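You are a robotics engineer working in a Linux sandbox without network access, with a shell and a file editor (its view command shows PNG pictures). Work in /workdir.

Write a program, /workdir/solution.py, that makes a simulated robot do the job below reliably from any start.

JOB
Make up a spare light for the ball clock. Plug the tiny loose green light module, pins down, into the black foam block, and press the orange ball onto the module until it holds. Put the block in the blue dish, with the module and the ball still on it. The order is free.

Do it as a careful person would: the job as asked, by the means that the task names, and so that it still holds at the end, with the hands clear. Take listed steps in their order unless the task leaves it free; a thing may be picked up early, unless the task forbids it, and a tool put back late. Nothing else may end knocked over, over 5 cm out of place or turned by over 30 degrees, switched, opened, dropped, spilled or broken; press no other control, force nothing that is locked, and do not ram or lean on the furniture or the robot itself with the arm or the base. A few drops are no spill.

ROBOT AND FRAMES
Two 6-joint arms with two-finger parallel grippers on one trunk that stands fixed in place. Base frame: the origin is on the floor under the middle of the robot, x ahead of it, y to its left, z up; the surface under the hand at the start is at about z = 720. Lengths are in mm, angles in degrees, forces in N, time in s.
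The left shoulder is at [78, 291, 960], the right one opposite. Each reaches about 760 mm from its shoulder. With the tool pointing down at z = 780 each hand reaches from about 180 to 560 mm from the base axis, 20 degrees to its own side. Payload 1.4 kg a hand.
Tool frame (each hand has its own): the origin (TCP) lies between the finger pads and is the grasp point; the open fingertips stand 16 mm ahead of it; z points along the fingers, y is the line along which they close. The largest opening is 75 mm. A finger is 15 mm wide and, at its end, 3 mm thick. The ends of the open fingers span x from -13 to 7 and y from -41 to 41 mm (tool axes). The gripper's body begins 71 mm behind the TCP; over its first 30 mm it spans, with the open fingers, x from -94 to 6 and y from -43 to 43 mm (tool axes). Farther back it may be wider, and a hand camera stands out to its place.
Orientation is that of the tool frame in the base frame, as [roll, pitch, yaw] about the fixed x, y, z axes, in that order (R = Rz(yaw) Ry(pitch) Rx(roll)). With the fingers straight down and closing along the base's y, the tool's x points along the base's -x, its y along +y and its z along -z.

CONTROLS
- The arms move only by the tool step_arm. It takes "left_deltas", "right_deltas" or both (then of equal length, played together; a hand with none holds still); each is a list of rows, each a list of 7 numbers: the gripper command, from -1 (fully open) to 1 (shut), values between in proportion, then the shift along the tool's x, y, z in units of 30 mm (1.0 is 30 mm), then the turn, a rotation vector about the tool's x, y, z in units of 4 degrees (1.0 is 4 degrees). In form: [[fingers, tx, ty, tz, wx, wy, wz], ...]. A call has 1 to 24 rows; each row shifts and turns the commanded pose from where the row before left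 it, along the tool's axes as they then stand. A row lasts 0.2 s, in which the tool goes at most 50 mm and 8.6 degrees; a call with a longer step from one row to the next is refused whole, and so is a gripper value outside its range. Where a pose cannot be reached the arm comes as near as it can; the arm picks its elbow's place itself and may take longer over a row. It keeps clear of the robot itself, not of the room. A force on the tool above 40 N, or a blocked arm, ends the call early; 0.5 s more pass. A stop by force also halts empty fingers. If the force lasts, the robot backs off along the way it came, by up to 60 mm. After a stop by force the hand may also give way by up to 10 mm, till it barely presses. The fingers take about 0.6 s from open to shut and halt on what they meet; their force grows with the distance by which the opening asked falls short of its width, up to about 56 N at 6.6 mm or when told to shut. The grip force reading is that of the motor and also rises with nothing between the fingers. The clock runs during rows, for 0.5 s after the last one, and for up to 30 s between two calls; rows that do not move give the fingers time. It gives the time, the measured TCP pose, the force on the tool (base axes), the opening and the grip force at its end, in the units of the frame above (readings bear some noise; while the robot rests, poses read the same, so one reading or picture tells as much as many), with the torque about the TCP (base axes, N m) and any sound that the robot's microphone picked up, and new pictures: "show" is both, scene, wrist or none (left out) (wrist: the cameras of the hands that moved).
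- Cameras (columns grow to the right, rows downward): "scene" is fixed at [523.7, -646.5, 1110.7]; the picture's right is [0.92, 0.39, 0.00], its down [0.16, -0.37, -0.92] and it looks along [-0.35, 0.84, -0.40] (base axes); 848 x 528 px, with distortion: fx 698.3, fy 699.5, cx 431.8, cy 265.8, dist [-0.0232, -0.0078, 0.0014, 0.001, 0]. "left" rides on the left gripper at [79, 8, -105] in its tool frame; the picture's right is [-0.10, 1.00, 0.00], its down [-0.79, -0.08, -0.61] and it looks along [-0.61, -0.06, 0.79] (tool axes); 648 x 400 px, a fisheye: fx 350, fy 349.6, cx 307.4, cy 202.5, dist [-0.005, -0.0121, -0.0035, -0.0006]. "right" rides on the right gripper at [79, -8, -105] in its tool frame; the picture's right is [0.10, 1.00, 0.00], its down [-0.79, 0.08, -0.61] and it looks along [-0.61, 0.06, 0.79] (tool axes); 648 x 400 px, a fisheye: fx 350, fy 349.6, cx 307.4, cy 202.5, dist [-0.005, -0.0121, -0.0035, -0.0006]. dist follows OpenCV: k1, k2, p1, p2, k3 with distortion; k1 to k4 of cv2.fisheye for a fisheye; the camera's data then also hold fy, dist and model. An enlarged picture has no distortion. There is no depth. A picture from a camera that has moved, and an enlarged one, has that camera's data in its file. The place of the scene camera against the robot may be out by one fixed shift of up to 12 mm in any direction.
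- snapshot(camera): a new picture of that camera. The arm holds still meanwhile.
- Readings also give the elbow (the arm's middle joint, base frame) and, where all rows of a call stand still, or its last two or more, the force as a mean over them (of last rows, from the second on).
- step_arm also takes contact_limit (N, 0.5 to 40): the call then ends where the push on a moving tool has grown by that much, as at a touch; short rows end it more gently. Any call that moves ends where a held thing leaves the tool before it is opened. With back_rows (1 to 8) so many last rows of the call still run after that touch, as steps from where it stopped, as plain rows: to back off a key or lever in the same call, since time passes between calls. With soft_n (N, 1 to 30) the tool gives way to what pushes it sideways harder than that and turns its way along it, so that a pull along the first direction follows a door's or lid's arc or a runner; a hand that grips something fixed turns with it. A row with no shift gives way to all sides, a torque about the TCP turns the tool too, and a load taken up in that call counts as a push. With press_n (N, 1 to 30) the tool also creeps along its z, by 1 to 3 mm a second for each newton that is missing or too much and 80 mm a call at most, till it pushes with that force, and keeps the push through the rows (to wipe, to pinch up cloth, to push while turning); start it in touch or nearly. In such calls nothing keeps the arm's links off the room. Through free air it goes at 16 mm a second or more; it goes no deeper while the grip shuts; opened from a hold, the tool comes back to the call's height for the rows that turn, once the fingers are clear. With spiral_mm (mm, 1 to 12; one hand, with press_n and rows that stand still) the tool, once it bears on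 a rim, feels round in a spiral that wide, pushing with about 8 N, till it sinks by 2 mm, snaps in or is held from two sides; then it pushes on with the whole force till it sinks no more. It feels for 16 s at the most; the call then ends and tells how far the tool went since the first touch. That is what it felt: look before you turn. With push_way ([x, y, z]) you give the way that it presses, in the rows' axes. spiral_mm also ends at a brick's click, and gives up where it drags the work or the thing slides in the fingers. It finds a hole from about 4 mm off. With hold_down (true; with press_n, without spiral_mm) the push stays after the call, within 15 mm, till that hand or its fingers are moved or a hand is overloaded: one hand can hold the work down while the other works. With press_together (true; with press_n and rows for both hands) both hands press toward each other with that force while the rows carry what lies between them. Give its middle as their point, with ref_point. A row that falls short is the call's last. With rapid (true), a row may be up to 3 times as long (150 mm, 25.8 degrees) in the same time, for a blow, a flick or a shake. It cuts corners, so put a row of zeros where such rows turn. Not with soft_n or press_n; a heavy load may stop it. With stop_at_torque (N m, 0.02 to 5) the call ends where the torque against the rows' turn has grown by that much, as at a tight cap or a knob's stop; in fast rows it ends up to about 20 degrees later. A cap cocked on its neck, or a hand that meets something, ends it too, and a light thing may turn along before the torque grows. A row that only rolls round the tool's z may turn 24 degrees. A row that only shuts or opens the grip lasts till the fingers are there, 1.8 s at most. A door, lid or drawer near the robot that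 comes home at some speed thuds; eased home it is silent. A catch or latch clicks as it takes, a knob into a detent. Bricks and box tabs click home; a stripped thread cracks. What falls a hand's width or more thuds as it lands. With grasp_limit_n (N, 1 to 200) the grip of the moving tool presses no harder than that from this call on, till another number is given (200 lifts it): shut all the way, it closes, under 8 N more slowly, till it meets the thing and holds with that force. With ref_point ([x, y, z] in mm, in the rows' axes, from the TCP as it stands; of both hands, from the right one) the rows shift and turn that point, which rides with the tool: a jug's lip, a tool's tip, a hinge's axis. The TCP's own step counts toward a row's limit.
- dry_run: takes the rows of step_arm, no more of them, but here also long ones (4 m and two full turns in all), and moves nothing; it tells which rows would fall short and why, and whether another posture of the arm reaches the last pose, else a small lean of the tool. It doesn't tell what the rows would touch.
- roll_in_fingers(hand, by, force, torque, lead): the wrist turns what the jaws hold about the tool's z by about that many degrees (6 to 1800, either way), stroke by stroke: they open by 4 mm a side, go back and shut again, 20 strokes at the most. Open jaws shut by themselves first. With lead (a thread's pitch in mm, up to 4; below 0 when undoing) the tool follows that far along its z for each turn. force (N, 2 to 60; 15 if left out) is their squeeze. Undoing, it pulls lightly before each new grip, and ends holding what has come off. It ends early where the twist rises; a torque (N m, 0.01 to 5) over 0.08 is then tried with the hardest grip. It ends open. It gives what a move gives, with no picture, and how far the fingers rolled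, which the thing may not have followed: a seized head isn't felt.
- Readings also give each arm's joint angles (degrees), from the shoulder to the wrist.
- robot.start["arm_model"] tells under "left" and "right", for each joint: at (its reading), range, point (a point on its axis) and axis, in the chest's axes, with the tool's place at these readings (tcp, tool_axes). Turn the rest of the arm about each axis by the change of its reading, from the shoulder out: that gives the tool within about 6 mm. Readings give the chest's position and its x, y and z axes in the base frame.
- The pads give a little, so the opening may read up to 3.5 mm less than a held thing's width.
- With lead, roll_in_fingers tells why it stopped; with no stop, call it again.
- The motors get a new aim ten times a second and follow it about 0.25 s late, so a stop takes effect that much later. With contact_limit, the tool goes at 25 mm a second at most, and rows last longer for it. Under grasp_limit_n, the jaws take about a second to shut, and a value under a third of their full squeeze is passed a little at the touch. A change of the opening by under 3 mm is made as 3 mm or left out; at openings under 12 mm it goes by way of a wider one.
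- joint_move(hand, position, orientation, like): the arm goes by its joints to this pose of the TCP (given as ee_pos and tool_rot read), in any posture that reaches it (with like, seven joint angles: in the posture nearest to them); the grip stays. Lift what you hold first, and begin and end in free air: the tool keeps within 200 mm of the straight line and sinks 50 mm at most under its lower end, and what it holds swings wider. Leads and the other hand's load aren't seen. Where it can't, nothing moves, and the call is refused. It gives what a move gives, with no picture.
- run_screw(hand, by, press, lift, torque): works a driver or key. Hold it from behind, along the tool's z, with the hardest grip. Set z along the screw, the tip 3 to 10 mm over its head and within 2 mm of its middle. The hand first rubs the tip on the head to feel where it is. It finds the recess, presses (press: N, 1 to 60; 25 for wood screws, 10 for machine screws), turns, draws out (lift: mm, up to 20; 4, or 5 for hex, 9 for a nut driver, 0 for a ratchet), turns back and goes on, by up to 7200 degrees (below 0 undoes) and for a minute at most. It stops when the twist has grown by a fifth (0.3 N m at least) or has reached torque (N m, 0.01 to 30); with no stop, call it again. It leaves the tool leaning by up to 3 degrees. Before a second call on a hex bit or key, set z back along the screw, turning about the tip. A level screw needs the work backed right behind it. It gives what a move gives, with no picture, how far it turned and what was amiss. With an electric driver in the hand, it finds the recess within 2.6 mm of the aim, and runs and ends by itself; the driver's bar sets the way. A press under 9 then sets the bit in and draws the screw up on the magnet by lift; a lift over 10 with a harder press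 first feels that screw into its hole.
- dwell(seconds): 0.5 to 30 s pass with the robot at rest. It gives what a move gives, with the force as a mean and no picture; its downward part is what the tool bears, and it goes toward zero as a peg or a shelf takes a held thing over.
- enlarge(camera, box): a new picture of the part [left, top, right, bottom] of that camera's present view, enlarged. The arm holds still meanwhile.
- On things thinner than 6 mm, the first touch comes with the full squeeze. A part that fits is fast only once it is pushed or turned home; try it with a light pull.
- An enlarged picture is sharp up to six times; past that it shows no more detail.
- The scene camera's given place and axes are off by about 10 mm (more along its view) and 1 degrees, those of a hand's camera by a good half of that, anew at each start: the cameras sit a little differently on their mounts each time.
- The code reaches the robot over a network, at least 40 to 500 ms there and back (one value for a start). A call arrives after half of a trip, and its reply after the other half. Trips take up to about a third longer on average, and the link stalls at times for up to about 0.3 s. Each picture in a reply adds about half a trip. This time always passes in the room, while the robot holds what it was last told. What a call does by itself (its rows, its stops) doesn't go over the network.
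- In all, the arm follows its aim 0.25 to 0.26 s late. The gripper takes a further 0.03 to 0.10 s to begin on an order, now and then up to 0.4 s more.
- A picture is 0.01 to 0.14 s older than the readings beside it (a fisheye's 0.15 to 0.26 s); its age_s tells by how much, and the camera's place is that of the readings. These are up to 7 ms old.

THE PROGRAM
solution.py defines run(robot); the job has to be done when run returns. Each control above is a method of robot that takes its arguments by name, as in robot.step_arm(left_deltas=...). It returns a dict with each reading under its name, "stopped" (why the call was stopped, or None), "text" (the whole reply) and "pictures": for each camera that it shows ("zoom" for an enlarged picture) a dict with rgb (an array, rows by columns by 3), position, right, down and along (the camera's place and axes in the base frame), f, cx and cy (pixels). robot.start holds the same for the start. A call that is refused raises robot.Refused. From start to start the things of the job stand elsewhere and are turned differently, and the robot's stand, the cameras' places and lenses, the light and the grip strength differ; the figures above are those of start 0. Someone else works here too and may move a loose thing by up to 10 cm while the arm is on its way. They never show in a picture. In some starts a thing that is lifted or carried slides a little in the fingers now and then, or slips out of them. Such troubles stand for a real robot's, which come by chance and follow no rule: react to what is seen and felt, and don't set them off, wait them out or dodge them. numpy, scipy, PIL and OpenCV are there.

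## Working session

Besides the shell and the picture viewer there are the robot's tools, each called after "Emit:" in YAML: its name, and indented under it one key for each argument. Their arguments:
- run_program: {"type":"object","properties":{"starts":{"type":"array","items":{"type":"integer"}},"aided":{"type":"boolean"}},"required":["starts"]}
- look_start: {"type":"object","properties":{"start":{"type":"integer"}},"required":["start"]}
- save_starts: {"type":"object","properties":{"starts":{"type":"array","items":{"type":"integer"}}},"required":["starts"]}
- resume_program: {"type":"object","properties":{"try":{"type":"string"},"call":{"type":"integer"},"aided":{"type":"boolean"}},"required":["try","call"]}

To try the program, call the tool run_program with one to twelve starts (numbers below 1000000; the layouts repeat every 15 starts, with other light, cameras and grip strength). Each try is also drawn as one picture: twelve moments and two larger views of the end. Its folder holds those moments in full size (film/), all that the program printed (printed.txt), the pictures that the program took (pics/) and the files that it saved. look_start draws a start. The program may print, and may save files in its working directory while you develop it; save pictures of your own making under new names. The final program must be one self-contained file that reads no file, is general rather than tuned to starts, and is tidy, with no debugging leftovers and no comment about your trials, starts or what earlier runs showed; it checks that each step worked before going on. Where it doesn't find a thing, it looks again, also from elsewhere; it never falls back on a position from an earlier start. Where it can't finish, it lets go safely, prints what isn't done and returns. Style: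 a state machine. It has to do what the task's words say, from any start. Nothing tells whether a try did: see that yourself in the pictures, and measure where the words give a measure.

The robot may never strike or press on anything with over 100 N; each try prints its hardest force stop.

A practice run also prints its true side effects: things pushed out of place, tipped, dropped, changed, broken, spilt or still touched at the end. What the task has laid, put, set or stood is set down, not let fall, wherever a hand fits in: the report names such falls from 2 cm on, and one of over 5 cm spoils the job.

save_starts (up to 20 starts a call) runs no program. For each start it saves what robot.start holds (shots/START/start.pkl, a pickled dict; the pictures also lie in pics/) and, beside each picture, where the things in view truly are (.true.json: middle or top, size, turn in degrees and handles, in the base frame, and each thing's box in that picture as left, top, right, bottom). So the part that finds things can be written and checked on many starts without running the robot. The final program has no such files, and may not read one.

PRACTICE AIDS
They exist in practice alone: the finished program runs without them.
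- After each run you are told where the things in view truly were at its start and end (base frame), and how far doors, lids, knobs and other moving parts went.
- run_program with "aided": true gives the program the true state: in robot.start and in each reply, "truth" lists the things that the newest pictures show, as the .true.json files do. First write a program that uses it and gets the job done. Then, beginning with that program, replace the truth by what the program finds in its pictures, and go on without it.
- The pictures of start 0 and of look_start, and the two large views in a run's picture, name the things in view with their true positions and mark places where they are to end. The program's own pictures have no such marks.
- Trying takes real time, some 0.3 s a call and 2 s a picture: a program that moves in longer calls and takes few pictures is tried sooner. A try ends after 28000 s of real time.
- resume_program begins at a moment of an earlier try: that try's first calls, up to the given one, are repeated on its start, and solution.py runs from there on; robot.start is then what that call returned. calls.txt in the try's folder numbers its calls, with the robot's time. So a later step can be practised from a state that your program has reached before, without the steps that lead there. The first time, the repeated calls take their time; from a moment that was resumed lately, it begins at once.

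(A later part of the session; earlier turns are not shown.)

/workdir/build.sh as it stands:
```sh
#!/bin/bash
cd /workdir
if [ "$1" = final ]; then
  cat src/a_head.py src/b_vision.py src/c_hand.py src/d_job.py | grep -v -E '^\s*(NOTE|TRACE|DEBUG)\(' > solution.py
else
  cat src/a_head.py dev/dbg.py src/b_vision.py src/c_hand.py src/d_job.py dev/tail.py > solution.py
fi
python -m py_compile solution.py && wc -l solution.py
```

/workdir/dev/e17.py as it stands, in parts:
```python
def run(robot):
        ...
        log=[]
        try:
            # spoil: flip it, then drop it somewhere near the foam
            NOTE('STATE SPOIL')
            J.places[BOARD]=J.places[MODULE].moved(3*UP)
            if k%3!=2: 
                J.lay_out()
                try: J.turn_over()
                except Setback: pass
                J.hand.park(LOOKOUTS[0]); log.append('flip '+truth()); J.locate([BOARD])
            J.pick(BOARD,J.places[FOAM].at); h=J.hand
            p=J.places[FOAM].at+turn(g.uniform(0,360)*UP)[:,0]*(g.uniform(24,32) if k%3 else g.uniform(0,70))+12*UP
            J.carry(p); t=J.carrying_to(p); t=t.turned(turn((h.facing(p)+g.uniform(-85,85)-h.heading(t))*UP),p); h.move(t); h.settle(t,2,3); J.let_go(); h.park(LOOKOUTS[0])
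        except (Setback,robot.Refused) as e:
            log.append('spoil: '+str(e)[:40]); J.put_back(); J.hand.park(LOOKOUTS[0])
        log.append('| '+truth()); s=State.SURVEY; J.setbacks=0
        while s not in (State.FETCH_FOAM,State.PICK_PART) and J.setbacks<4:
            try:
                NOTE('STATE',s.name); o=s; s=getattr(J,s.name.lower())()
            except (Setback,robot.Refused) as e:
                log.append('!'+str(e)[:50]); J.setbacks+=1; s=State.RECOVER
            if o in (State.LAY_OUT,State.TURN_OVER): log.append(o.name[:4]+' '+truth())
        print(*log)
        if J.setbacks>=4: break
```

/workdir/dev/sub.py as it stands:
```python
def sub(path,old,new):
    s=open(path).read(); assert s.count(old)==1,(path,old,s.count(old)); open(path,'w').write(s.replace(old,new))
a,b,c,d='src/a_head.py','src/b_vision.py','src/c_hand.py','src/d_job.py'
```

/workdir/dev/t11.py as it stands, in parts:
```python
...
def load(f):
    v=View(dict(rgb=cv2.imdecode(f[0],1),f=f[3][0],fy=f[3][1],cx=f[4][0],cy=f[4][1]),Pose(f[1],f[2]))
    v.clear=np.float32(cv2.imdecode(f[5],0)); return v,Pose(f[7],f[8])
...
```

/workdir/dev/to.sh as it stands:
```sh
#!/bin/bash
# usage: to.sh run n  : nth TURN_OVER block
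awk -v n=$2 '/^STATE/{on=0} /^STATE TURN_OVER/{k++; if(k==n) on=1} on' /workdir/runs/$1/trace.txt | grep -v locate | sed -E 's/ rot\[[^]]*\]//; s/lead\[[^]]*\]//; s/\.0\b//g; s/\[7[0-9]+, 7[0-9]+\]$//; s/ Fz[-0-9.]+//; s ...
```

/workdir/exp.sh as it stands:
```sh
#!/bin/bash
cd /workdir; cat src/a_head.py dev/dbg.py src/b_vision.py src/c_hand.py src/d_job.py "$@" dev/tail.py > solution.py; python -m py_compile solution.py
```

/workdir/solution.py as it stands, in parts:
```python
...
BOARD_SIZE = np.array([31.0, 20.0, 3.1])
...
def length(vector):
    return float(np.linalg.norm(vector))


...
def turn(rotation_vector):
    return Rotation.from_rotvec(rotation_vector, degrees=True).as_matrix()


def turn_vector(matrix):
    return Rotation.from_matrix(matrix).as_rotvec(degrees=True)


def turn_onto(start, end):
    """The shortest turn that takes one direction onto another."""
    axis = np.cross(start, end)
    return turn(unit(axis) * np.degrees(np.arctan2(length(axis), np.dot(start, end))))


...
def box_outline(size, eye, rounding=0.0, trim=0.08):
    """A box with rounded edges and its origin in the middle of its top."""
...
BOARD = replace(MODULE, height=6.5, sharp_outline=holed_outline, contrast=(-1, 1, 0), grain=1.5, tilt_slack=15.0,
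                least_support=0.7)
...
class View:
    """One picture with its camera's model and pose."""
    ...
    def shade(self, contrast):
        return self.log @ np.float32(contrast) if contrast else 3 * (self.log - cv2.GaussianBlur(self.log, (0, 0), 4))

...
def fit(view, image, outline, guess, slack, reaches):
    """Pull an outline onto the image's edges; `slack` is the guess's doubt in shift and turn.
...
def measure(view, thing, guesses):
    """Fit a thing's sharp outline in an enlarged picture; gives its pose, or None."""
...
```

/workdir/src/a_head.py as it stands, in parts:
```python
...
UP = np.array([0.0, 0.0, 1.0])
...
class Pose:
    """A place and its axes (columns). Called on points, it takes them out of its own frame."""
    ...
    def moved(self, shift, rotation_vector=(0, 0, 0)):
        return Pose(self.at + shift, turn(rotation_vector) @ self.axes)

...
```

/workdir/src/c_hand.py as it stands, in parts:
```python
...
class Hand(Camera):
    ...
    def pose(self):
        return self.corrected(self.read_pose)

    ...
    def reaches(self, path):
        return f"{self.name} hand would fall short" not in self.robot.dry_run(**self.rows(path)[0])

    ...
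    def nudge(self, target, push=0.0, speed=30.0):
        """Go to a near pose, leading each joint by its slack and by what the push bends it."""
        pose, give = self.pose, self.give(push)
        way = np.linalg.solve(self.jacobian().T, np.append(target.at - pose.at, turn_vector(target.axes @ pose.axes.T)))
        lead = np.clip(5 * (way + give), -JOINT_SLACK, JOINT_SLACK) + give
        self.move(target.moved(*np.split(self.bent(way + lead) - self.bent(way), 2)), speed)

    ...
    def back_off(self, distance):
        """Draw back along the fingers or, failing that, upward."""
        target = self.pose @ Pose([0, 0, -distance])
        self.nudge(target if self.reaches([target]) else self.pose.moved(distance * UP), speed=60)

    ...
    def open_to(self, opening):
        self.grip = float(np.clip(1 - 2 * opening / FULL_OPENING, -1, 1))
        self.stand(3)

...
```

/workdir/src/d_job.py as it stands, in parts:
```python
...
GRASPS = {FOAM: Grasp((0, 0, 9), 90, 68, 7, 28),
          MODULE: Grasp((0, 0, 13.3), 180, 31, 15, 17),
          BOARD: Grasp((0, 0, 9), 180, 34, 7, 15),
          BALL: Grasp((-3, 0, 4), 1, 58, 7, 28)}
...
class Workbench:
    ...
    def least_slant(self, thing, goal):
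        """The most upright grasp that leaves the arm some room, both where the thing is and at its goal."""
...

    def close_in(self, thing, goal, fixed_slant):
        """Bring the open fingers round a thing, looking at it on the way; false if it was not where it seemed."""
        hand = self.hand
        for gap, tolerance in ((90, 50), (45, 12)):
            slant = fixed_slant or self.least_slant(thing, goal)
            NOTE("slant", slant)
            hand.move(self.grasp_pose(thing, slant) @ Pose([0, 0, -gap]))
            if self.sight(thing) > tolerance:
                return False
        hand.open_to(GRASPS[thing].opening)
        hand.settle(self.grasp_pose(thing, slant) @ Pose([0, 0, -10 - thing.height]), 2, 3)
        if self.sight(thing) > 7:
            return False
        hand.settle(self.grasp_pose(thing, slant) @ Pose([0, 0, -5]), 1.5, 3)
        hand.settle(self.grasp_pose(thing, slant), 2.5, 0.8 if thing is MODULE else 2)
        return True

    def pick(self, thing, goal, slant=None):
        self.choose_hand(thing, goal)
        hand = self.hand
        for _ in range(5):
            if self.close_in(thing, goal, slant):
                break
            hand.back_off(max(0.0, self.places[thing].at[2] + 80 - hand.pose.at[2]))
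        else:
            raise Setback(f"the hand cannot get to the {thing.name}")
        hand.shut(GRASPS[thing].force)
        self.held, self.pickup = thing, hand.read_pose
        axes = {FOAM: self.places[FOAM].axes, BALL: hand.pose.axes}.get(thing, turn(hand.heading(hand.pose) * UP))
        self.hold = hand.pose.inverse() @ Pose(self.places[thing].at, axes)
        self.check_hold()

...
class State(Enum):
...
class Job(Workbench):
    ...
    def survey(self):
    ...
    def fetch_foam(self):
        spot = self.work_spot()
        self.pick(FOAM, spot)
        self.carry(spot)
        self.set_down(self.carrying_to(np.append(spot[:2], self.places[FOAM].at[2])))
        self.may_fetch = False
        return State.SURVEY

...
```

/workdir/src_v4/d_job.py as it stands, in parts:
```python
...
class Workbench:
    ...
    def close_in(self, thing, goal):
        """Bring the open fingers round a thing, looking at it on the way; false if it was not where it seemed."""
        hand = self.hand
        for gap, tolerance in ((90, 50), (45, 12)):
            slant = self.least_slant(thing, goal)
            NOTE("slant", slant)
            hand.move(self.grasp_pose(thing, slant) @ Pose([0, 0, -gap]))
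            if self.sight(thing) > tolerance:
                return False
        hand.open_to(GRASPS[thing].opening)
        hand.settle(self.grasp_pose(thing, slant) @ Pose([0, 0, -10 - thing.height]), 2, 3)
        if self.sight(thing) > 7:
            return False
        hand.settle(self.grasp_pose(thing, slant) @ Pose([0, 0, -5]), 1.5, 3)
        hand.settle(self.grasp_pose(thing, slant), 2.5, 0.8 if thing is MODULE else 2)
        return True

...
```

Emit:
run_program:
  starts: [2,5,8,9,10,12]
  aided: true

```text
start 2: the program ran to its end; ended at 395 s after 530 calls; force stops 0; side effects: none; picture: runs/063_start2/film.png
truly, at the start (base frame, mm): black foam block middle [430.0, 14.0, 724.0], turned 63.0 degrees; light module from the foam block middle [372.0, 194.0, 724.0], turned 170.0 degrees; blue dish middle [243.0, -95.0, 731.0], turned 16.0 degrees; tester contact slider middle [497.0, 228.0, 745.0], slid to -0.0 (shut 0.0, open 12.0); ping pong ball middle [480.0, -90.0, 740.0], turned -90.0 degrees; cell tester middle [515.0, 260.0, 733.0], turned -90.0 degrees; alkaline cell middle [468.0, 390.0, 729.0], turned -90.0 degrees; alkaline cell middle [488.0, 390.0, 729.0], turned -90.0 degrees; small cell tray middle [500.0, 390.0, 726.0], turned -90.0 degrees; rechargeable cell middle [508.0, 390.0, 729.0], turned -90.0 degrees; rechargeable cell middle [528.0, 390.0, 729.0], turned -90.0 degrees; green carrier board middle [545.0, -405.0, 757.0], turned -86.0 degrees; offcut tin middle [635.0, -295.0, 761.0], turned -84.0 degrees
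truly, at the end (base frame, mm): black foam block middle [378.0, 21.0, 724.0], turned 51.0 degrees; light module from the foam block middle [348.0, -25.0, 724.0], turned 149.0 degrees; blue dish middle [243.0, -95.0, 731.0], turned 16.0 degrees; tester contact slider middle [497.0, 228.0, 745.0], slid to -0.0 (shut 0.0, open 12.0); ping pong ball middle [480.0, -90.0, 740.0], turned -90.0 degrees; cell tester middle [515.0, 260.0, 733.0], turned -90.0 degrees; alkaline cell middle [468.0, 390.0, 729.0], turned -90.0 degrees; alkaline cell middle [488.0, 390.0, 729.0], turned -90.0 degrees; small cell tray middle [500.0, 390.0, 726.0], turned -90.0 degrees; rechargeable cell middle [508.0, 390.0, 729.0], turned -90.0 degrees; rechargeable cell middle [528.0, 390.0, 729.0], turned -90.0 degrees; green carrier board middle [545.0, -405.0, 757.0], turned -86.0 degrees; offcut tin middle [635.0, -295.0, 761.0], turned -84.0 degrees
truly, parts that move: tester contact slider slides from 0 (shut) to 12 (open) mm: -0 at the start, -0 to -0 on the way, -0 at the end; third right parts cabinet drawer slides from 0 (shut) to 125 (open) mm: 0 at the start, 0 to 0 on the way, 0 at the end; second right parts cabinet drawer slides from 0 (shut) to 125 (open) mm: 0 at the start, 0 to 0 on the way, 0 at the end; bottom right parts cabinet drawer slides from 0 (shut) to 125 (open) mm: 0 at the start, 0 to 0 on the way, 0 at the end
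flip 352,199/0 | 378,51/0
flip 351,196/0 | 395,-14/0
| 339,-27/0
spoil: the light module is not between the fing | 350,-24/0
spoil: the light module is not between the fing | 348,-25/0

start 5: the program ran to its end; ended at 490 s after 555 calls; force stops 0; side effects: none; picture: runs/063_start5/film.png
truly, at the start (base frame, mm): black foam block middle [508.0, 105.0, 724.0], turned 102.0 degrees; light module from the foam block middle [395.0, 76.0, 724.0], turned -48.0 degrees; blue dish middle [457.0, -146.0, 731.0], turned 121.0 degrees; alkaline cell middle [568.0, 440.0, 729.0], turned -90.0 degrees; sponge middle [600.0, 555.0, 736.0]; alkaline cell middle [588.0, 440.0, 729.0], turned -90.0 degrees; red flat cell tub middle [580.0, 655.0, 745.0], turned -90.0 degrees; small cell tray middle [600.0, 440.0, 726.0], turned -90.0 degrees; rechargeable cell middle [608.0, 440.0, 729.0], turned -90.0 degrees; rechargeable cell middle [628.0, 440.0, 729.0], turned -90.0 degrees; cell tester middle [615.0, 310.0, 733.0], turned -90.0 degrees; tester contact slider middle [597.0, 278.0, 745.0], slid to -0.0 (shut 0.0, open 12.0); ping pong ball middle [580.0, -40.0, 740.0], turned -90.0 degrees
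truly, at the end (base frame, mm): black foam block middle [356.0, 27.0, 724.0], turned 83.0 degrees; light module from the foam block middle [334.0, 57.0, 730.0], turned 118.0 degrees; blue dish middle [457.0, -146.0, 731.0], turned 121.0 degrees; tester contact slider middle [597.0, 278.0, 745.0], slid to -0.0 (shut 0.0, open 12.0); ping pong ball middle [580.0, -40.0, 740.0], turned -90.0 degrees; cell tester middle [615.0, 310.0, 733.0], turned -90.0 degrees
truly, parts that move: tester contact slider slides from 0 (shut) to 12 (open) mm: -0 at the start, -0 to -0 on the way, -0 at the end
flip 350,199/0 | 370,-39/0
spoil: the light module is not between the fing | 359,-41/0
spoil: the light module is not between the fing | 361,-36/0
spoil: the light module is not between the fing | 360,-41/0
flip 313,-119/0 | 334,57/20

start 8: the program ran to its end; ended at 733 s after 589 calls; force stops 0; side effects: none; picture: runs/063_start8/film.png
truly, at the start (base frame, mm): black foam block middle [455.0, 63.0, 724.0], turned -36.0 degrees; light module from the foam block middle [388.0, 216.0, 724.0], turned -98.0 degrees; blue dish middle [429.0, -92.0, 731.0], turned -97.0 degrees; ping pong ball middle [530.0, 10.0, 740.0], turned -90.0 degrees; green carrier board middle [595.0, -305.0, 757.0], turned -86.0 degrees; sleeve offcut middle [672.0, -190.0, 757.0], turned -98.0 degrees; offcut tin middle [685.0, -195.0, 761.0], turned -84.0 degrees; tester contact slider middle [547.0, 328.0, 745.0], slid to -0.0 (shut 0.0, open 12.0); soldering iron middle [690.0, -415.0, 787.0], turned 0.0 degrees; brass wool pot middle [715.0, -335.0, 763.0], turned -90.0 degrees; cell tester middle [565.0, 360.0, 733.0], turned -90.0 degrees
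truly, at the end (base frame, mm): black foam block middle [361.0, 19.0, 724.0], turned -47.0 degrees; light module from the foam block middle [373.0, 13.0, 732.0], turned 172.0 degrees; blue dish middle [429.0, -92.0, 731.0], turned -97.0 degrees; ping pong ball middle [530.0, 10.0, 740.0], turned -90.0 degrees; tester contact slider middle [547.0, 328.0, 745.0], slid to -0.0 (shut 0.0, open 12.0); green carrier board middle [595.0, -305.0, 757.0], turned -86.0 degrees; cell tester middle [565.0, 360.0, 733.0], turned -90.0 degrees; sleeve offcut middle [672.0, -190.0, 757.0], turned -98.0 degrees
truly, parts that move: tester contact slider slides from 0 (shut) to 12 (open) mm: -0 at the start, -0 to -0 on the way, -0 at the end
flip 350,198/0 | 335,27/0
spoil: stopped in row 6 (left hand): the held t | 340,72/0
| 315,-23/0
flip 301,-121/0 spoil: stopped in row 13 (right hand): the held | 375,11/0
flip 346,199/0 | 373,13/0

start 9: the program ran to its end; ended at 345 s after 460 calls; force stops 0; side effects: none; picture: runs/063_start9/film.png
truly, at the start (base frame, mm): black foam block middle [473.0, -2.0, 724.0], turned 37.0 degrees; light module from the foam block middle [336.0, 193.0, 724.0], turned -36.0 degrees; blue dish middle [372.0, -262.0, 731.0], turned 118.0 degrees; ping pong ball middle [530.0, -90.0, 740.0], turned -90.0 degrees; tester contact slider middle [547.0, 228.0, 745.0], slid to -0.0 (shut 0.0, open 12.0); cell tester middle [565.0, 260.0, 733.0], turned -90.0 degrees; green carrier board middle [595.0, -405.0, 757.0], turned -86.0 degrees; sleeve offcut middle [672.0, -290.0, 757.0], turned -98.0 degrees; offcut tin middle [685.0, -295.0, 761.0], turned -84.0 degrees; sleeve offcut middle [685.0, -295.0, 757.0],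 turned -84.0 degrees; alkaline cell middle [518.0, 390.0, 729.0], turned -90.0 degrees; bare copper lead middle [655.0, -380.0, 754.0], turned -70.0 degrees; sleeve offcut middle [698.0, -300.0, 757.0], turned -70.0 degrees; alkaline cell middle [538.0, 390.0, 729.0], turned -90.0 degrees; small cell tray middle [550.0, 390.0, 726.0], turned -90.0 degrees; rechargeable cell middle [558.0, 390.0, 729.0], turned -90.0 degrees
truly, at the end (base frame, mm): black foam block middle [357.0, 7.0, 724.0], turned 35.0 degrees; light module from the foam block middle [351.0, 39.0, 724.0], turned 35.0 degrees; blue dish middle [372.0, -262.0, 731.0], turned 118.0 degrees; tester contact slider middle [547.0, 228.0, 745.0], slid to -0.0 (shut 0.0, open 12.0); ping pong ball middle [530.0, -90.0, 740.0], turned -90.0 degrees; cell tester middle [565.0, 260.0, 733.0], turned -90.0 degrees; alkaline cell middle [518.0, 390.0, 729.0], turned -90.0 degrees; alkaline cell middle [538.0, 390.0, 729.0], turned -90.0 degrees; small cell tray middle [550.0, 390.0, 726.0], turned -90.0 degrees; rechargeable cell middle [558.0, 390.0, 729.0], turned -90.0 degrees; rechargeable cell middle [578.0, 390.0, 729.0], turned -90.0 degrees; green carrier board middle [595.0, -405.0, 757.0], turned -86.0 degrees
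truly, parts that move: tester contact slider slides from 0 (shut) to 12 (open) mm: -0 at the start, -0 to -0 on the way, -0 at the end
flip 350,199/0 | 353,39/0
spoil: the light module is not between the fing | 349,43/0
spoil: the light module is not between the fing | 353,37/0
spoil: the light module is not between the fing | 352,38/0
spoil: the light module is not between the fing | 351,39/0

start 10: the program ran to its end; ended at 475 s after 691 calls; force stops 0; side effects: none; picture: runs/063_start10/film.png
truly, at the start (base frame, mm): black foam block middle [523.0, 127.0, 724.0], turned -55.0 degrees; light module from the foam block middle [389.0, 146.0, 724.0], turned -15.0 degrees; blue dish middle [362.0, 25.0, 731.0], turned 68.0 degrees; tester contact slider middle [597.0, 328.0, 745.0], slid to -0.0 (shut 0.0, open 12.0); ping pong ball middle [580.0, 10.0, 740.0], turned -90.0 degrees; cell tester middle [615.0, 360.0, 733.0], turned -90.0 degrees; alkaline cell middle [568.0, 490.0, 729.0], turned -90.0 degrees; alkaline cell middle [588.0, 490.0, 729.0], turned -90.0 degrees
truly, at the end (base frame, mm): black foam block middle [454.0, 109.0, 724.0], turned -62.0 degrees; light module from the foam block middle [449.0, 90.0, 732.0], turned -72.0 degrees; blue dish middle [359.0, 19.0, 731.0], turned 65.0 degrees; tester contact slider middle [597.0, 328.0, 745.0], slid to -0.0 (shut 0.0, open 12.0); ping pong ball middle [580.0, 10.0, 740.0], turned -90.0 degrees; green carrier board middle [645.0, -305.0, 757.0], turned -86.0 degrees; cell tester middle [615.0, 360.0, 733.0], turned -90.0 degrees
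truly, parts that move: tester contact slider slides from 0 (shut) to 12 (open) mm: -0 at the start, -0 to -0 on the way, -0 at the end
flip 350,202/0 spoil: a pose is out of the left hand's reach | 352,202/0
flip 352,201/0 | 475,100/0
| 472,93/0
flip 350,199/0 | 411,74/0
flip 350,202/0 | 449,90/0

start 12: the program crashed; ended at 368 s after 513 calls; force stops 0; side effects: none; picture: runs/063_start12/film.png
truly, at the start (base frame, mm): black foam block middle [483.0, -21.0, 724.0], turned -161.0 degrees; light module from the foam block middle [284.0, 19.0, 724.0], turned -122.0 degrees; blue dish middle [366.0, -249.0, 731.0], turned 3.0 degrees; alkaline cell middle [468.0, 390.0, 729.0], turned -90.0 degrees; green carrier board middle [545.0, -405.0, 757.0], turned -86.0 degrees; alkaline cell middle [488.0, 390.0, 729.0], turned -90.0 degrees; sponge middle [500.0, 505.0, 736.0]; small cell tray middle [500.0, 390.0, 726.0], turned -90.0 degrees; rechargeable cell middle [508.0, 390.0, 729.0], turned -90.0 degrees; ping pong ball middle [480.0, -90.0, 740.0], turned -90.0 degrees; rechargeable cell middle [528.0, 390.0, 729.0], turned -90.0 degrees; sleeve offcut middle [622.0, -290.0, 757.0], turned -98.0 degrees; red flat cell tub middle [480.0, 605.0, 745.0], turned -90.0 degrees; offcut tin middle [635.0, -295.0, 761.0], turned -84.0 degrees; tester contact slider middle [497.0, 228.0, 745.0], slid to -0.0 (shut 0.0, open 12.0); cell tester middle [515.0, 260.0, 733.0], turned -90.0 degrees
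truly, at the end (base frame, mm): black foam block middle [374.0, 6.0, 724.0], turned -148.0 degrees; light module from the foam block middle [401.0, -39.0, 724.0], turned -47.0 degrees; blue dish middle [366.0, -249.0, 731.0], turned 3.0 degrees; ping pong ball middle [480.0, -90.0, 740.0], turned -90.0 degrees; tester contact slider middle [497.0, 228.0, 745.0], slid to -0.0 (shut 0.0, open 12.0); cell tester middle [515.0, 260.0, 733.0], turned -90.0 degrees; sleeve offcut middle [622.0, -290.0, 757.0], turned -98.0 degrees; offcut tin middle [635.0, -295.0, 761.0], turned -84.0 degrees; white jumper wire middle [772.0, -118.0, 797.0]; yellow jumper wire middle [771.0, -125.0, 803.0]; green carrier board middle [545.0, -405.0, 757.0], turned -86.0 degrees; barrel power plug middle [764.0, -216.0, 801.0], turned -158.0 degrees; yellow jumper wire middle [787.0, -160.0, 799.0]; clear blister tub middle [781.0, -189.0, 768.0], turned -158.0 degrees; controller board middle [781.0, -189.0, 789.0], turned -158.0 degrees; alkaline cell middle [468.0, 390.0, 729.0], turned -90.0 degrees
truly, parts that move: tester contact slider slides from 0 (shut) to 12 (open) mm: -0 at the start, -0 to -0 on the way, -0 at the end; third right parts cabinet drawer slides from 0 (shut) to 125 (open) mm: 0 at the start, 0 to 0 on the way, 0 at the end; bottom right parts cabinet drawer slides from 0 (shut) to 125 (open) mm: 0 at the start, 0 to 0 on the way, 0 at the end
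~~^^^^^^^^^^^^^^^^^^^^^^^^^^^^^^^^^^^^^^^^^^^^^^^^^^^^^^^^^^^^^^^^^^^^^^^^^^^
  File "solution.py", line 590, in move
    self.follow([Pose(start.at + share * (target.at - start.at), turn(share * swing * UP) @ start.axes @ turn(share * rest))
    ~~~~~~~~~~~^^^^^^^^^^^^^^^^^^^^^^^^^^^^^^^^^^^^^^^^^^^^^^^^^^^^^^^^^^^^^^^^^^^^^^^^^^^^^^^^^^^^^^^^^^^^^^^^^^^^^^^^^^^^^
                 for share in np.arange(1, count + 1) / count] + [target])
                 ^^^^^^^^^^^^^^^^^^^^^^^^^^^^^^^^^^^^^^^^^^^^^^^^^^^^^^^^^
  File "solution.py", line 577, in follow
    raise Setback(f"a pose is out of the {self.name} hand's reach")
<run_path>.Setback: a pose is out of the left hand's reach

During handling of the above exception, another exception occurred:

Traceback (most recent call last):
  File "solution.py", line 1245, in run
    try: _run(robot)
         ~~~~^^^^^^^
  File "solution.py", line 1230, in run
    log.append('spoil: '+str(e)[:40]); J.put_back(); J.hand.park(LOOKOUTS[0])
                                       ~~~~~~~~~~^^
  File "solution.py", line 1179, in put_back
    self.let_go()
    ~~~~~~~~~~~^^
  File "solution.py", line 918, in let_go
    self.hand.back_off(70)
    ~~~~~~~~~~~~~~~~~~^^^^
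  File "solution.py", line 617, in back_off
    self.nudge(target if self.reaches([target]) else self.pose.moved(distance * UP), speed=60)
    ~~~~~~~~~~^^^^^^^^^^^^^^^^^^^^^^^^^^^^^^^^^^^^^^^^^^^^^^^^^^^^^^^^^^^^^^^^^^^^^^^^^^^^^^^^
  File "solution.py", line 598, in nudge
    self.move(target.moved(*np.split(self.bent(way + lead) - self.bent(way), 2)), speed)
    ~~~~~~~~~^^^^^^^^^^^^^^^^^^^^^^^^^^^^^^^^^^^^^^^^^^^^^^^^^^^^^^^^^^^^^^^^^^^^^^^^^^^
  File "solution.py", line 590, in move
    self.follow([Pose(start.at + share * (target.at - start.at), turn(share * swing * UP) @ start.axes @ turn(share * rest))
    ~~~~~~~~~~~^^^^^^^^^^^^^^^^^^^^^^^^^^^^^^^^^^^^^^^^^^^^^^^^^^^^^^^^^^^^^^^^^^^^^^^^^^^^^^^^^^^^^^^^^^^^^^^^^^^^^^^^^^^^^
  File "solution.py", line 577, in follow
    raise Setback(f"a pose is out of the {self.name} hand's reach")
<run_path>.Setback: a pose is out of the left hand's reach
```

```bash
cd /workdir && sed -i 's/STATE TURN_OVER\/{k++/STATE \x27${3:-TURN_OVER}\x27\/{k++/' dev/to.sh && dev/to.sh 063_start9 1 SPOIL | sed -n '/slant -30/,$p' | sed -n '9,42p' | cut -c1-70; tail -5 runs/063_start12/trace.txt | cut -c1-120
```

```text
slant 0
 l t116 n4 at[353.9 194.3 779.8] w38.5 g0.1 
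 fit19 mod sup 0.85 at [350.5 195.9 720.8] yaw 162.5 tilt 1.2
 l t118.3 n3 at[351.7 195.1 778.4] w34.3 g0 
 l t120.5 n7 at[350.1 196.7 747.6] w34.3 g0.2 
 fit20 mod sup 0.81 at [349.6 196.3 720.8] yaw 162.4 tilt 1.4
 l t122.6 n3 at[349.2 196. 735.5] w34.3 g0.1 
 l t123.8 n2 at[349.7 196.7 735.2] w34.3 g0.1 
 l t125 n2 at[349.6 196. 735. ] w34.3 g0.2 
 l t126.1 n2 at[349.6 196.3 734.9] w34.3 g0.1 
 l t127.3 n2 at[349.6 196.1 734.8] w34.3 g0 
 l t128.4 n2 at[349.7 196.4 734.7] w34.3 g0.1 
 l t131.2 n5 at[349.3 194. 734.5] w19.5 g11 {'grasp_limit_n': 7} 
 mod [349, 197, 724] -16 0 
 fit21 mod sup 0.82 at [349.5 193.2 719.8] yaw -20.9 tilt 6
hold [-0.4 -0.6 14.7] [ -5.4 178.6 8.1]
 l t134.1 n8 at[349.6 194.1 756.9] w19.2 g10.8 
 mod [350, 197, 745] -16 0 
 l t137.4 n13 at[354.9 30.4 760.7] w19.2 g10.4 
 mod [358, 38, 747] -38 0 
 l t141 n14 at[350.5 30.5 749.9] w19.2 g10.5 
 mod [352, 36, 735] 33 2 
 l t142.1 n2 at[352.9 30.6 754.8] w19.2 g10.1 
 mod [355, 36, 740] 33 2 
 l t144.1 n3 at[352.2 30.2 754.6] w38.2 g0.1 
 mod [353, 39, 725] 28 4 
 l t146.4 n7 at[349.9 32.8 822.4] w38.2 g0.1 
 mod [353, 39, 724] 28 0 
 l t149.3 n11 at[291.7 178. 980.3] w38.2 g0.1 
 l t150.1 n0 at[292. 178.7 980.2] w38.2 g0 
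 l t365.0 n2 at[408.2 -32.1 754.5] lead[ 1.3  0.3 -3.2] rot[-0.2  0.3 -0. ] Fz1.7 w19.5 g6.8   
      TRUE light module [401.0, -39.0, 740.0] -49.0 1 [736.0, 744.0]
 l t366.5 n3 at[408.5 -33.  755.3] lead[ 1.   1.2 -4. ] rot[-0.   0.3 -0. ] Fz0.8 w37.4 g0.0   
      TRUE light module [401.0, -39.0, 724.0] -47.0 0 [720.0, 728.0]
 l t368.2 n3 at[407.2 -31.5 750.6] lead[ 2.3 -0.3  0.7] rot[-0.1 -0.2 -0. ] Fz0.0 w55.8 g0.2   
```

```bash
cd /workdir && dev/to.sh 063_start9 1 SPOIL | sed -n '/slant -30/,$p' | sed -n '1,8p' | cut -c1-70;  dev/to.sh 063_start9 1 SPOIL | grep -B14 "slant -30" | head -15 | cut -c1-70
```

```text
slant -30
 l t108.1 n6 at[289. 182. 975.3] w38.5 g0 
 l t108.9 n0 at[288.9 181.7 975.3] w38.5 g0.1 
 fit17 mod sup 0.82 at [352.2 190.1 724.3] yaw 162.3 tilt 1.2
found mod left [355. 189.5 726.5]
slant 0
 l t113.6 n8 at[352.3 190.8 827.3] w38.5 g0 
 fit18 mod sup 0.88 at [351. 195.1 720.9] yaw 162.4 tilt 1.3
 mod [335, 192, 745] -36 0 
 l t95.4 n3 at[352.1 193.1 760.5] w19.5 g9.5 
 mod [351, 196, 749] -34 1 
 l t97.3 n6 at[345.7 195.9 746.6] w19.5 g9.4 
 mod [348, 200, 734] -17 16 
 l t98.7 n3 at[346.3 195.1 743.1] w19.5 g9.6 
 mod [349, 199, 731] -17 17 
 l t100 n3 at[346.4 195.4 738.7] w19.5 g9.1 
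 mod [349, 199, 727] -17 12 
 l t102 n3 at[346.8 195.4 739.2] w38.5 g0.1 
 mod [350, 199, 724] -16 0 
 l t104.5 n8 at[327.2 197.3 805.8] w38.5 g0 
 fit16 mod sup 1.00 at [351. 193.5 723.7] yaw 162.3 tilt 0.7
found mod left [350.4 193.7 723.1]
slant -30
```

```bash
cd /workdir && cat > /tmp/ed.py <<'E'
exec(open('dev/sub.py').read())
sub(d,'def close_in(self, thing, goal, fixed_slant):','def close_in(self, thing, goal, last_slant):')
sub(d,'            slant = fixed_slant or self.least_slant(thing, goal)','            slant = self.least_slant(thing, goal)')
sub(d,'''        hand.open_to(GRASPS[thing].opening)
''','''        slant = last_slant or slant
        hand.open_to(GRASPS[thing].opening)
''')
sub(c,'''        """Draw back along the fingers or, failing that, upward."""
        target = self.pose @ Pose([0, 0, -distance])
        self.nudge(target if self.reaches([target]) else self.pose.moved(distance * UP), speed=60)''','''        """Draw back along the fingers, by less where the arm cannot go so far."""
        while distance > 0 and not self.reaches([self.pose @ Pose([0, 0, -distance - 10])]):
            distance -= 15
        if distance > 0:
            self.nudge(self.pose @ Pose([0, 0, -distance]), speed=60)''')
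sub(d,'hand.back_off(max(0.0, self.places[thing].at[2] + 80 - hand.pose.at[2]))','hand.back_off(self.places[thing].at[2] + 80 - hand.pose.at[2])')
sub('dev/e17.py','except Setback: pass','except Setback as e: "back" in str(e) or log.append(str(e)[:30])')
sub('dev/e17.py',"        print(*log)\n","        print(*log)\n        if s is State.FETCH_FOAM:\n            with suppress(Setback): J.fetch_foam(); J.survey()\n        J.may_fetch=True\n")
E
python /tmp/ed.py; ./exp.sh dev/e17.py
```

```text
(no output)
```

Emit:
run_program:
  starts: [5,8,10]
  aided: true

```text
start 5: the program ran to its end; ended at 689 s after 762 calls; force stops 0; side effects: led spare tipped; picture: runs/064_start5/film.png
truly, at the start (base frame, mm): black foam block middle [508.0, 105.0, 724.0], turned 102.0 degrees; light module from the foam block middle [395.0, 76.0, 724.0], turned -48.0 degrees; blue dish middle [457.0, -146.0, 731.0], turned 121.0 degrees; alkaline cell middle [568.0, 440.0, 729.0], turned -90.0 degrees; sponge middle [600.0, 555.0, 736.0]; alkaline cell middle [588.0, 440.0, 729.0], turned -90.0 degrees; red flat cell tub middle [580.0, 655.0, 745.0], turned -90.0 degrees; small cell tray middle [600.0, 440.0, 726.0], turned -90.0 degrees; rechargeable cell middle [608.0, 440.0, 729.0], turned -90.0 degrees; rechargeable cell middle [628.0, 440.0, 729.0], turned -90.0 degrees; cell tester middle [615.0, 310.0, 733.0], turned -90.0 degrees; tester contact slider middle [597.0, 278.0, 745.0], slid to -0.0 (shut 0.0, open 12.0); ping pong ball middle [580.0, -40.0, 740.0], turned -90.0 degrees
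truly, at the end (base frame, mm): black foam block middle [347.0, -29.0, 724.0], turned 72.0 degrees; light module from the foam block middle [427.0, 163.0, 724.0], turned -42.0 degrees; blue dish middle [457.0, -146.0, 731.0], turned 121.0 degrees; tester contact slider middle [597.0, 278.0, 745.0], slid to -0.0 (shut 0.0, open 12.0); cell tester middle [615.0, 310.0, 733.0], turned -90.0 degrees; ping pong ball middle [580.0, -40.0, 740.0], turned -90.0 degrees; alkaline cell middle [568.0, 440.0, 729.0], turned -90.0 degrees; alkaline cell middle [588.0, 440.0, 729.0], turned -90.0 degrees; small cell tray middle [600.0, 440.0, 726.0], turned -90.0 degrees; rechargeable cell middle [608.0, 440.0, 729.0], turned -90.0 degrees; rechargeable cell middle [628.0, 440.0, 729.0], turned -90.0 degrees; yellow jumper wire middle [801.0, -6.0, 749.0]; sponge middle [600.0, 555.0, 736.0]; ping pong ball middle [865.0, 58.0, 755.0], turned -104.0 degrees
truly, parts that move: tester contact slider slides from 0 (shut) to 12 (open) mm: -0 at the start, -0 to -0 on the way, -0 at the end
a pose is out of the left hand flip 297,179/45 spoil: the light module is no longer in sight | 352,200/0
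a pose is out of the left hand flip 328,227/143 | 337,141/150 !stopped in row 4 (left hand): the held thing left  TURN 333,145/102 !the light module is still on its back TURN 427,163/166 !a pose is out of the left hand's reach TURN 427,163/166 !a pose is out of the left hand's reach TURN 427,163/166

start 8: the program crashed; ended at 827 s after 694 calls; force stops 0; side effects: led spare is still touched; picture: runs/064_start8/film.png
truly, at the start (base frame, mm): black foam block middle [455.0, 63.0, 724.0], turned -36.0 degrees; light module from the foam block middle [388.0, 216.0, 724.0], turned -98.0 degrees; blue dish middle [429.0, -92.0, 731.0], turned -97.0 degrees; ping pong ball middle [530.0, 10.0, 740.0], turned -90.0 degrees; green carrier board middle [595.0, -305.0, 757.0], turned -86.0 degrees; sleeve offcut middle [672.0, -190.0, 757.0], turned -98.0 degrees; offcut tin middle [685.0, -195.0, 761.0], turned -84.0 degrees; tester contact slider middle [547.0, 328.0, 745.0], slid to -0.0 (shut 0.0, open 12.0); soldering iron middle [690.0, -415.0, 787.0], turned 0.0 degrees; brass wool pot middle [715.0, -335.0, 763.0], turned -90.0 degrees; cell tester middle [565.0, 360.0, 733.0], turned -90.0 degrees
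truly, at the end (base frame, mm): black foam block middle [331.0, 29.0, 724.0], turned -50.0 degrees; light module from the foam block middle [216.0, 326.0, 933.0], turned -12.0 degrees; blue dish middle [429.0, -92.0, 731.0], turned -97.0 degrees; bare copper lead middle [655.0, -280.0, 754.0], turned -70.0 degrees; green carrier board middle [595.0, -305.0, 757.0], turned -86.0 degrees; sleeve offcut middle [672.0, -190.0, 757.0], turned -98.0 degrees; offcut tin middle [685.0, -195.0, 761.0], turned -84.0 degrees; sleeve offcut middle [685.0, -195.0, 757.0], turned -84.0 degrees; sleeve offcut middle [698.0, -200.0, 757.0], turned -70.0 degrees; brass wool pot middle [715.0, -335.0, 763.0], turned -90.0 degrees; soldering iron middle [690.0, -415.0, 787.0], turned 0.0 degrees; iron rest middle [700.0, -415.0, 775.0], turned -90.0 degrees; clock cord middle [828.0, -264.0, 778.0]; work lamp cord middle [877.0, -251.0, 766.0]; controller board middle [831.0, -89.0, 789.0], turned -158.0 degrees; clear blister tub middle [831.0, -89.0, 768.0], turned -158.0 degrees
truly, parts that move: tester contact slider slides from 0 (shut) to 12 (open) mm: -0 at the start, -0 to -0 on the way, -0 at the end; temperature dial turns from -70 (shut) to 70 (open) degrees: -70 at the start, -70 to -70 on the way, -70 at the end
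spoil: stopped in row 12 (left hand): the held  | 346,193/0
a pose is out of the left hand flip 296,179/47 spoil: the light module is no longer in sight | 346,196/0
spoil: stopped in row 4 (left hand): the held t | 346,180/0
a pose is out of the left hand flip 294,180/44 spoil: the light module is no longer in sight | 346,201/0
Traceback (most recent call last):
  File "solution.py", line 1229, in run
    J.pick(BOARD,J.places[FOAM].at); h=J.hand
    ~~~~~~^^^^^^^^^^^^^^^^^^^^^^^^^
  File "solution.py", line 849, in pick
    if self.close_in(thing, goal, slant):
       ~~~~~~~~~~~~~^^^^^^^^^^^^^^^^^^^^
  File "solution.py", line 834, in close_in
    if self.sight(thing) > tolerance:
       ~~~~~~~~~~^^^^^^^
  File "solution.py", line 765, in sight
    raise Setback(f"the {thing.name} is no longer in sight")
<run_path>.Setback: the light module is no longer in sight

During handling of the above exception, another exception occurred:

Traceback (most recent call last):
  File "solution.py", line 1251, in run
    try: _run(robot)
         ~~~~^^^^^^^
  File "solution.py", line 1233, in run
    log.append('spoil: '+str(e)[:40]); J.put_back(); J.hand.park(LOOKOUTS[0])
                                       ~~~~~~~~~~^^
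  File "solution.py", line 1179, in put_back
    self.carry(self.places[self.held].at)
    ~~~~~~~~~~^^^^^^^^^^^^^^^^^^^^^^^^^^^
  File "solution.py", line 875, in carry
    hand.move(self.carrying_to(np.append(goal[:2], height)), 70)
    ~~~~~~~~~^^^^^^^^^^^^^^^^^^^^^^^^^^^^^^^^^^^^^^^^^^^^^^^^^^^
  File "solution.py", line 590, in move
    self.follow([Pose(start.at + share * (target.at - start.at), turn(share * swing * UP) @ start.axes @ turn(share * rest))
    ~~~~~~~~~~~^^^^^^^^^^^^^^^^^^^^^^^^^^^^^^^^^^^^^^^^^^^^^^^^^^^^^^^^^^^^^^^^^^^^^^^^^^^^^^^^^^^^^^^^^^^^^^^^^^^^^^^^^^^^^
  File "solution.py", line 577, in follow
    raise Setback(f"a pose is out of the {self.name} hand's reach")
<run_path>.Setback: a pose is out of the right hand's reach

start 10: the program crashed; ended at 243 s after 446 calls; force stops 0; side effects: led spare tipped; led spare is still touched; picture: runs/064_start10/film.png
truly, at the start (base frame, mm): black foam block middle [523.0, 127.0, 724.0], turned -55.0 degrees; light module from the foam block middle [389.0, 146.0, 724.0], turned -15.0 degrees; blue dish middle [362.0, 25.0, 731.0], turned 68.0 degrees; tester contact slider middle [597.0, 328.0, 745.0], slid to -0.0 (shut 0.0, open 12.0); ping pong ball middle [580.0, 10.0, 740.0], turned -90.0 degrees; cell tester middle [615.0, 360.0, 733.0], turned -90.0 degrees; alkaline cell middle [568.0, 490.0, 729.0], turned -90.0 degrees; alkaline cell middle [588.0, 490.0, 729.0], turned -90.0 degrees
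truly, at the end (base frame, mm): black foam block middle [468.0, 177.0, 724.0], turned -51.0 degrees; light module from the foam block middle [296.0, 180.0, 963.0], turned -19.0 degrees; blue dish middle [348.0, 30.0, 731.0], turned 71.0 degrees; tester contact slider middle [597.0, 328.0, 745.0], slid to -0.0 (shut 0.0, open 12.0); ping pong ball middle [580.0, 10.0, 740.0], turned -90.0 degrees; cell tester middle [615.0, 360.0, 733.0], turned -90.0 degrees
truly, parts that move: tester contact slider slides from 0 (shut) to 12 (open) mm: -0 at the start, -0 to -0 on the way, -0 at the end
the light module is not betwee flip 305,167/0 | 502,137/0
Traceback (most recent call last):
  File "solution.py", line 1229, in run
    J.pick(BOARD,J.places[FOAM].at); h=J.hand
    ~~~~~~^^^^^^^^^^^^^^^^^^^^^^^^^
  File "solution.py", line 849, in pick
    if self.close_in(thing, goal, slant):
       ~~~~~~~~~~~~~^^^^^^^^^^^^^^^^^^^^
  File "solution.py", line 831, in close_in
    slant = self.least_slant(thing, goal)
  File "solution.py", line 816, in least_slant
    raise Setback(f"the {thing.name} is out of reach")
<run_path>.Setback: the light module is out of reach

During handling of the above exception, another exception occurred:

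Traceback (most recent call last):
  File "solution.py", line 1251, in run
    try: _run(robot)
         ~~~~^^^^^^^
  File "solution.py", line 1233, in run
    log.append('spoil: '+str(e)[:40]); J.put_back(); J.hand.park(LOOKOUTS[0])
                                       ~~~~~~~~~~^^
  File "solution.py", line 1179, in put_back
    self.carry(self.places[self.held].at)
    ~~~~~~~~~~^^^^^^^^^^^^^^^^^^^^^^^^^^^
  File "solution.py", line 875, in carry
    hand.move(self.carrying_to(np.append(goal[:2], height)), 70)
    ~~~~~~~~~^^^^^^^^^^^^^^^^^^^^^^^^^^^^^^^^^^^^^^^^^^^^^^^^^^^
  File "solution.py", line 590, in move
    self.follow([Pose(start.at + share * (target.at - start.at), turn(share * swing * UP) @ start.axes @ turn(share * rest))
    ~~~~~~~~~~~^^^^^^^^^^^^^^^^^^^^^^^^^^^^^^^^^^^^^^^^^^^^^^^^^^^^^^^^^^^^^^^^^^^^^^^^^^^^^^^^^^^^^^^^^^^^^^^^^^^^^^^^^^^^^
  File "solution.py", line 577, in follow
    raise Setback(f"a pose is out of the {self.name} hand's reach")
<run_path>.Setback: a pose is out of the left hand's reach
```

```bash
cd /workdir && ./build.sh final >/dev/null && cp solution.py /tmp/sol.py && cat > dev/boardfit.py <<'E'
import sys,pickle,glob; sys.path.insert(0,'/tmp')
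from sol import *
from multiprocessing import Pool
def mk(f):
    v=View(dict(rgb=cv2.imdecode(f[0],1),f=f[3][0],fy=f[3][1],cx=f[4][0],cy=f[4][1]),Pose(f[1],f[2])); v.clear=cv2.imdecode(f[5],0).astype('f4'); return v
thick=lambda eye: box_outline(BOARD_SIZE*[1,1,.5],eye)
V={'holes':BOARD,'thin':replace(BOARD,sharp_outline=board_outline),'thick':replace(BOARD,sharp_outline=thick),'thick2':replace(BOARD,sharp_outline=thick,contrast=(-1,.7,.3)),'thick3':replace(BOARD,sharp_outline=thick,grain=2.0),'thick4':replace(BOARD,sharp_outline=thick,grain=1.0)}
def one(a):
    kind,f=a; v=mk(f); p=Pose(f[7],f[8]); g=Pose(p.at+[2,-1,3*(kind=='up')],turn((p.yaw+3)*UP)); out=[]
    for n,t in V.items():
        q=measure(v,replace(t,least_support=-1),[g]); s=fit(v,v.shade(t.contrast),t.sharp_outline,q,np.ones(6)*.1,[.45*t.grain])[1]
        out.append((s,q.tilt,q.at[2]-p.at[2],length(turn_vector(turn_onto(q.axes[:,2],p.axes[:,2])))))
    return kind,out
L=[]
for r,near in (('056_start229',[(290,14)]),('059_start229',[(290,14),(371,190)]),('060_start5',[(389,59),(370,192),(445,163)]),('036_start5',[(389,59)]),('063_start5',[])):
    try: F=pickle.load(open(f'runs/{r}/fits.pkl','rb'))
    except Exception as e: continue
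    for f in F[:130]:
        if f[6]=='light module' and r!='063_start5':
            dd=min(np.hypot(*(f[7][:2]-n)) for n in near)
            L.append(('up' if f[9]>.75 else 'back' if dd<45 else 'false',f))
        elif f[6].startswith('upt'): L.append(('back',f))
R=Pool(8).map(one,L)
for k in ('up','back','false'):
    A=np.array([o for kk,o in R if kk==k]); print(k,len(A))
    for i,n in enumerate(V): print('  %-7s'%n,'sup',np.percentile(A[:,i,0],[0,10,50,90,100]).round(2),*(('tilt',np.percentile(A[:,i,1 if k=='back' else 3],[5,25,50,75,95]).round(0),'dz',np.percentile(A[:,i,2],[10,50,90]).round(1)) if k!='false' else ()))
E
python dev/boardfit.py
```

```text
up 19
  holes   sup [0.77 0.78 0.82 0.85 0.99] tilt [0. 0. 1. 1. 5.] dz [-1.1 -0.2  0. ]
  thin    sup [0.62 0.73 1.   1.   1.  ] tilt [ 0.  0.  0.  2. 11.] dz [-0.6 -0.1  1.5]
  thick   sup [0.91 1.   1.   1.   1.  ] tilt [2. 2. 3. 3. 4.] dz [-1.2 -0.5 -0.1]
  thick2  sup [1. 1. 1. 1. 1.] tilt [2. 2. 2. 3. 3.] dz [-1.9 -0.6 -0.1]
  thick3  sup [0.91 1.   1.   1.   1.  ] tilt [2. 2. 3. 3. 4.] dz [-1.4 -0.4  0.1]
  thick4  sup [0.76 0.83 1.   1.   1.  ] tilt [2. 2. 3. 3. 8.] dz [-2.3 -0.4  0.8]
back 154
  holes   sup [0.36 0.49 0.83 0.94 1.  ] tilt [ 4.  7. 16. 24. 31.] dz [-10.9   0.2   8.7]
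  thin    sup [0.41 0.59 1.   1.   1.  ] tilt [ 4.  8. 16. 25. 31.] dz [-11.1   0.1   7.1]
  thick   sup [0.41 0.55 1.   1.   1.  ] tilt [ 2. 10. 17. 27. 33.] dz [-13.   -1.3   6.4]
  thick2  sup [0.39 0.56 0.99 1.   1.  ] tilt [ 3. 10. 17. 27. 33.] dz [-13.4  -1.    6.9]
  thick3  sup [0.29 0.51 1.   1.   1.  ] tilt [ 5. 13. 19. 27. 33.] dz [-12.4  -1.3   7.4]
  thick4  sup [0.29 0.54 0.98 1.   1.  ] tilt [ 2.  9. 17. 22. 33.] dz [-13.8  -1.6   6.1]
false 93
  holes   sup [0.24 0.25 0.56 0.6  0.62]
  thin    sup [0.32 0.34 0.71 0.75 0.79]
  thick   sup [0.3  0.32 0.71 0.75 0.79]
  thick2  sup [0.3  0.34 0.73 0.76 0.79]
  thick3  sup [0.39 0.61 0.71 0.78 0.82]
  thick4  sup [0.2  0.24 0.71 0.75 0.79]
```

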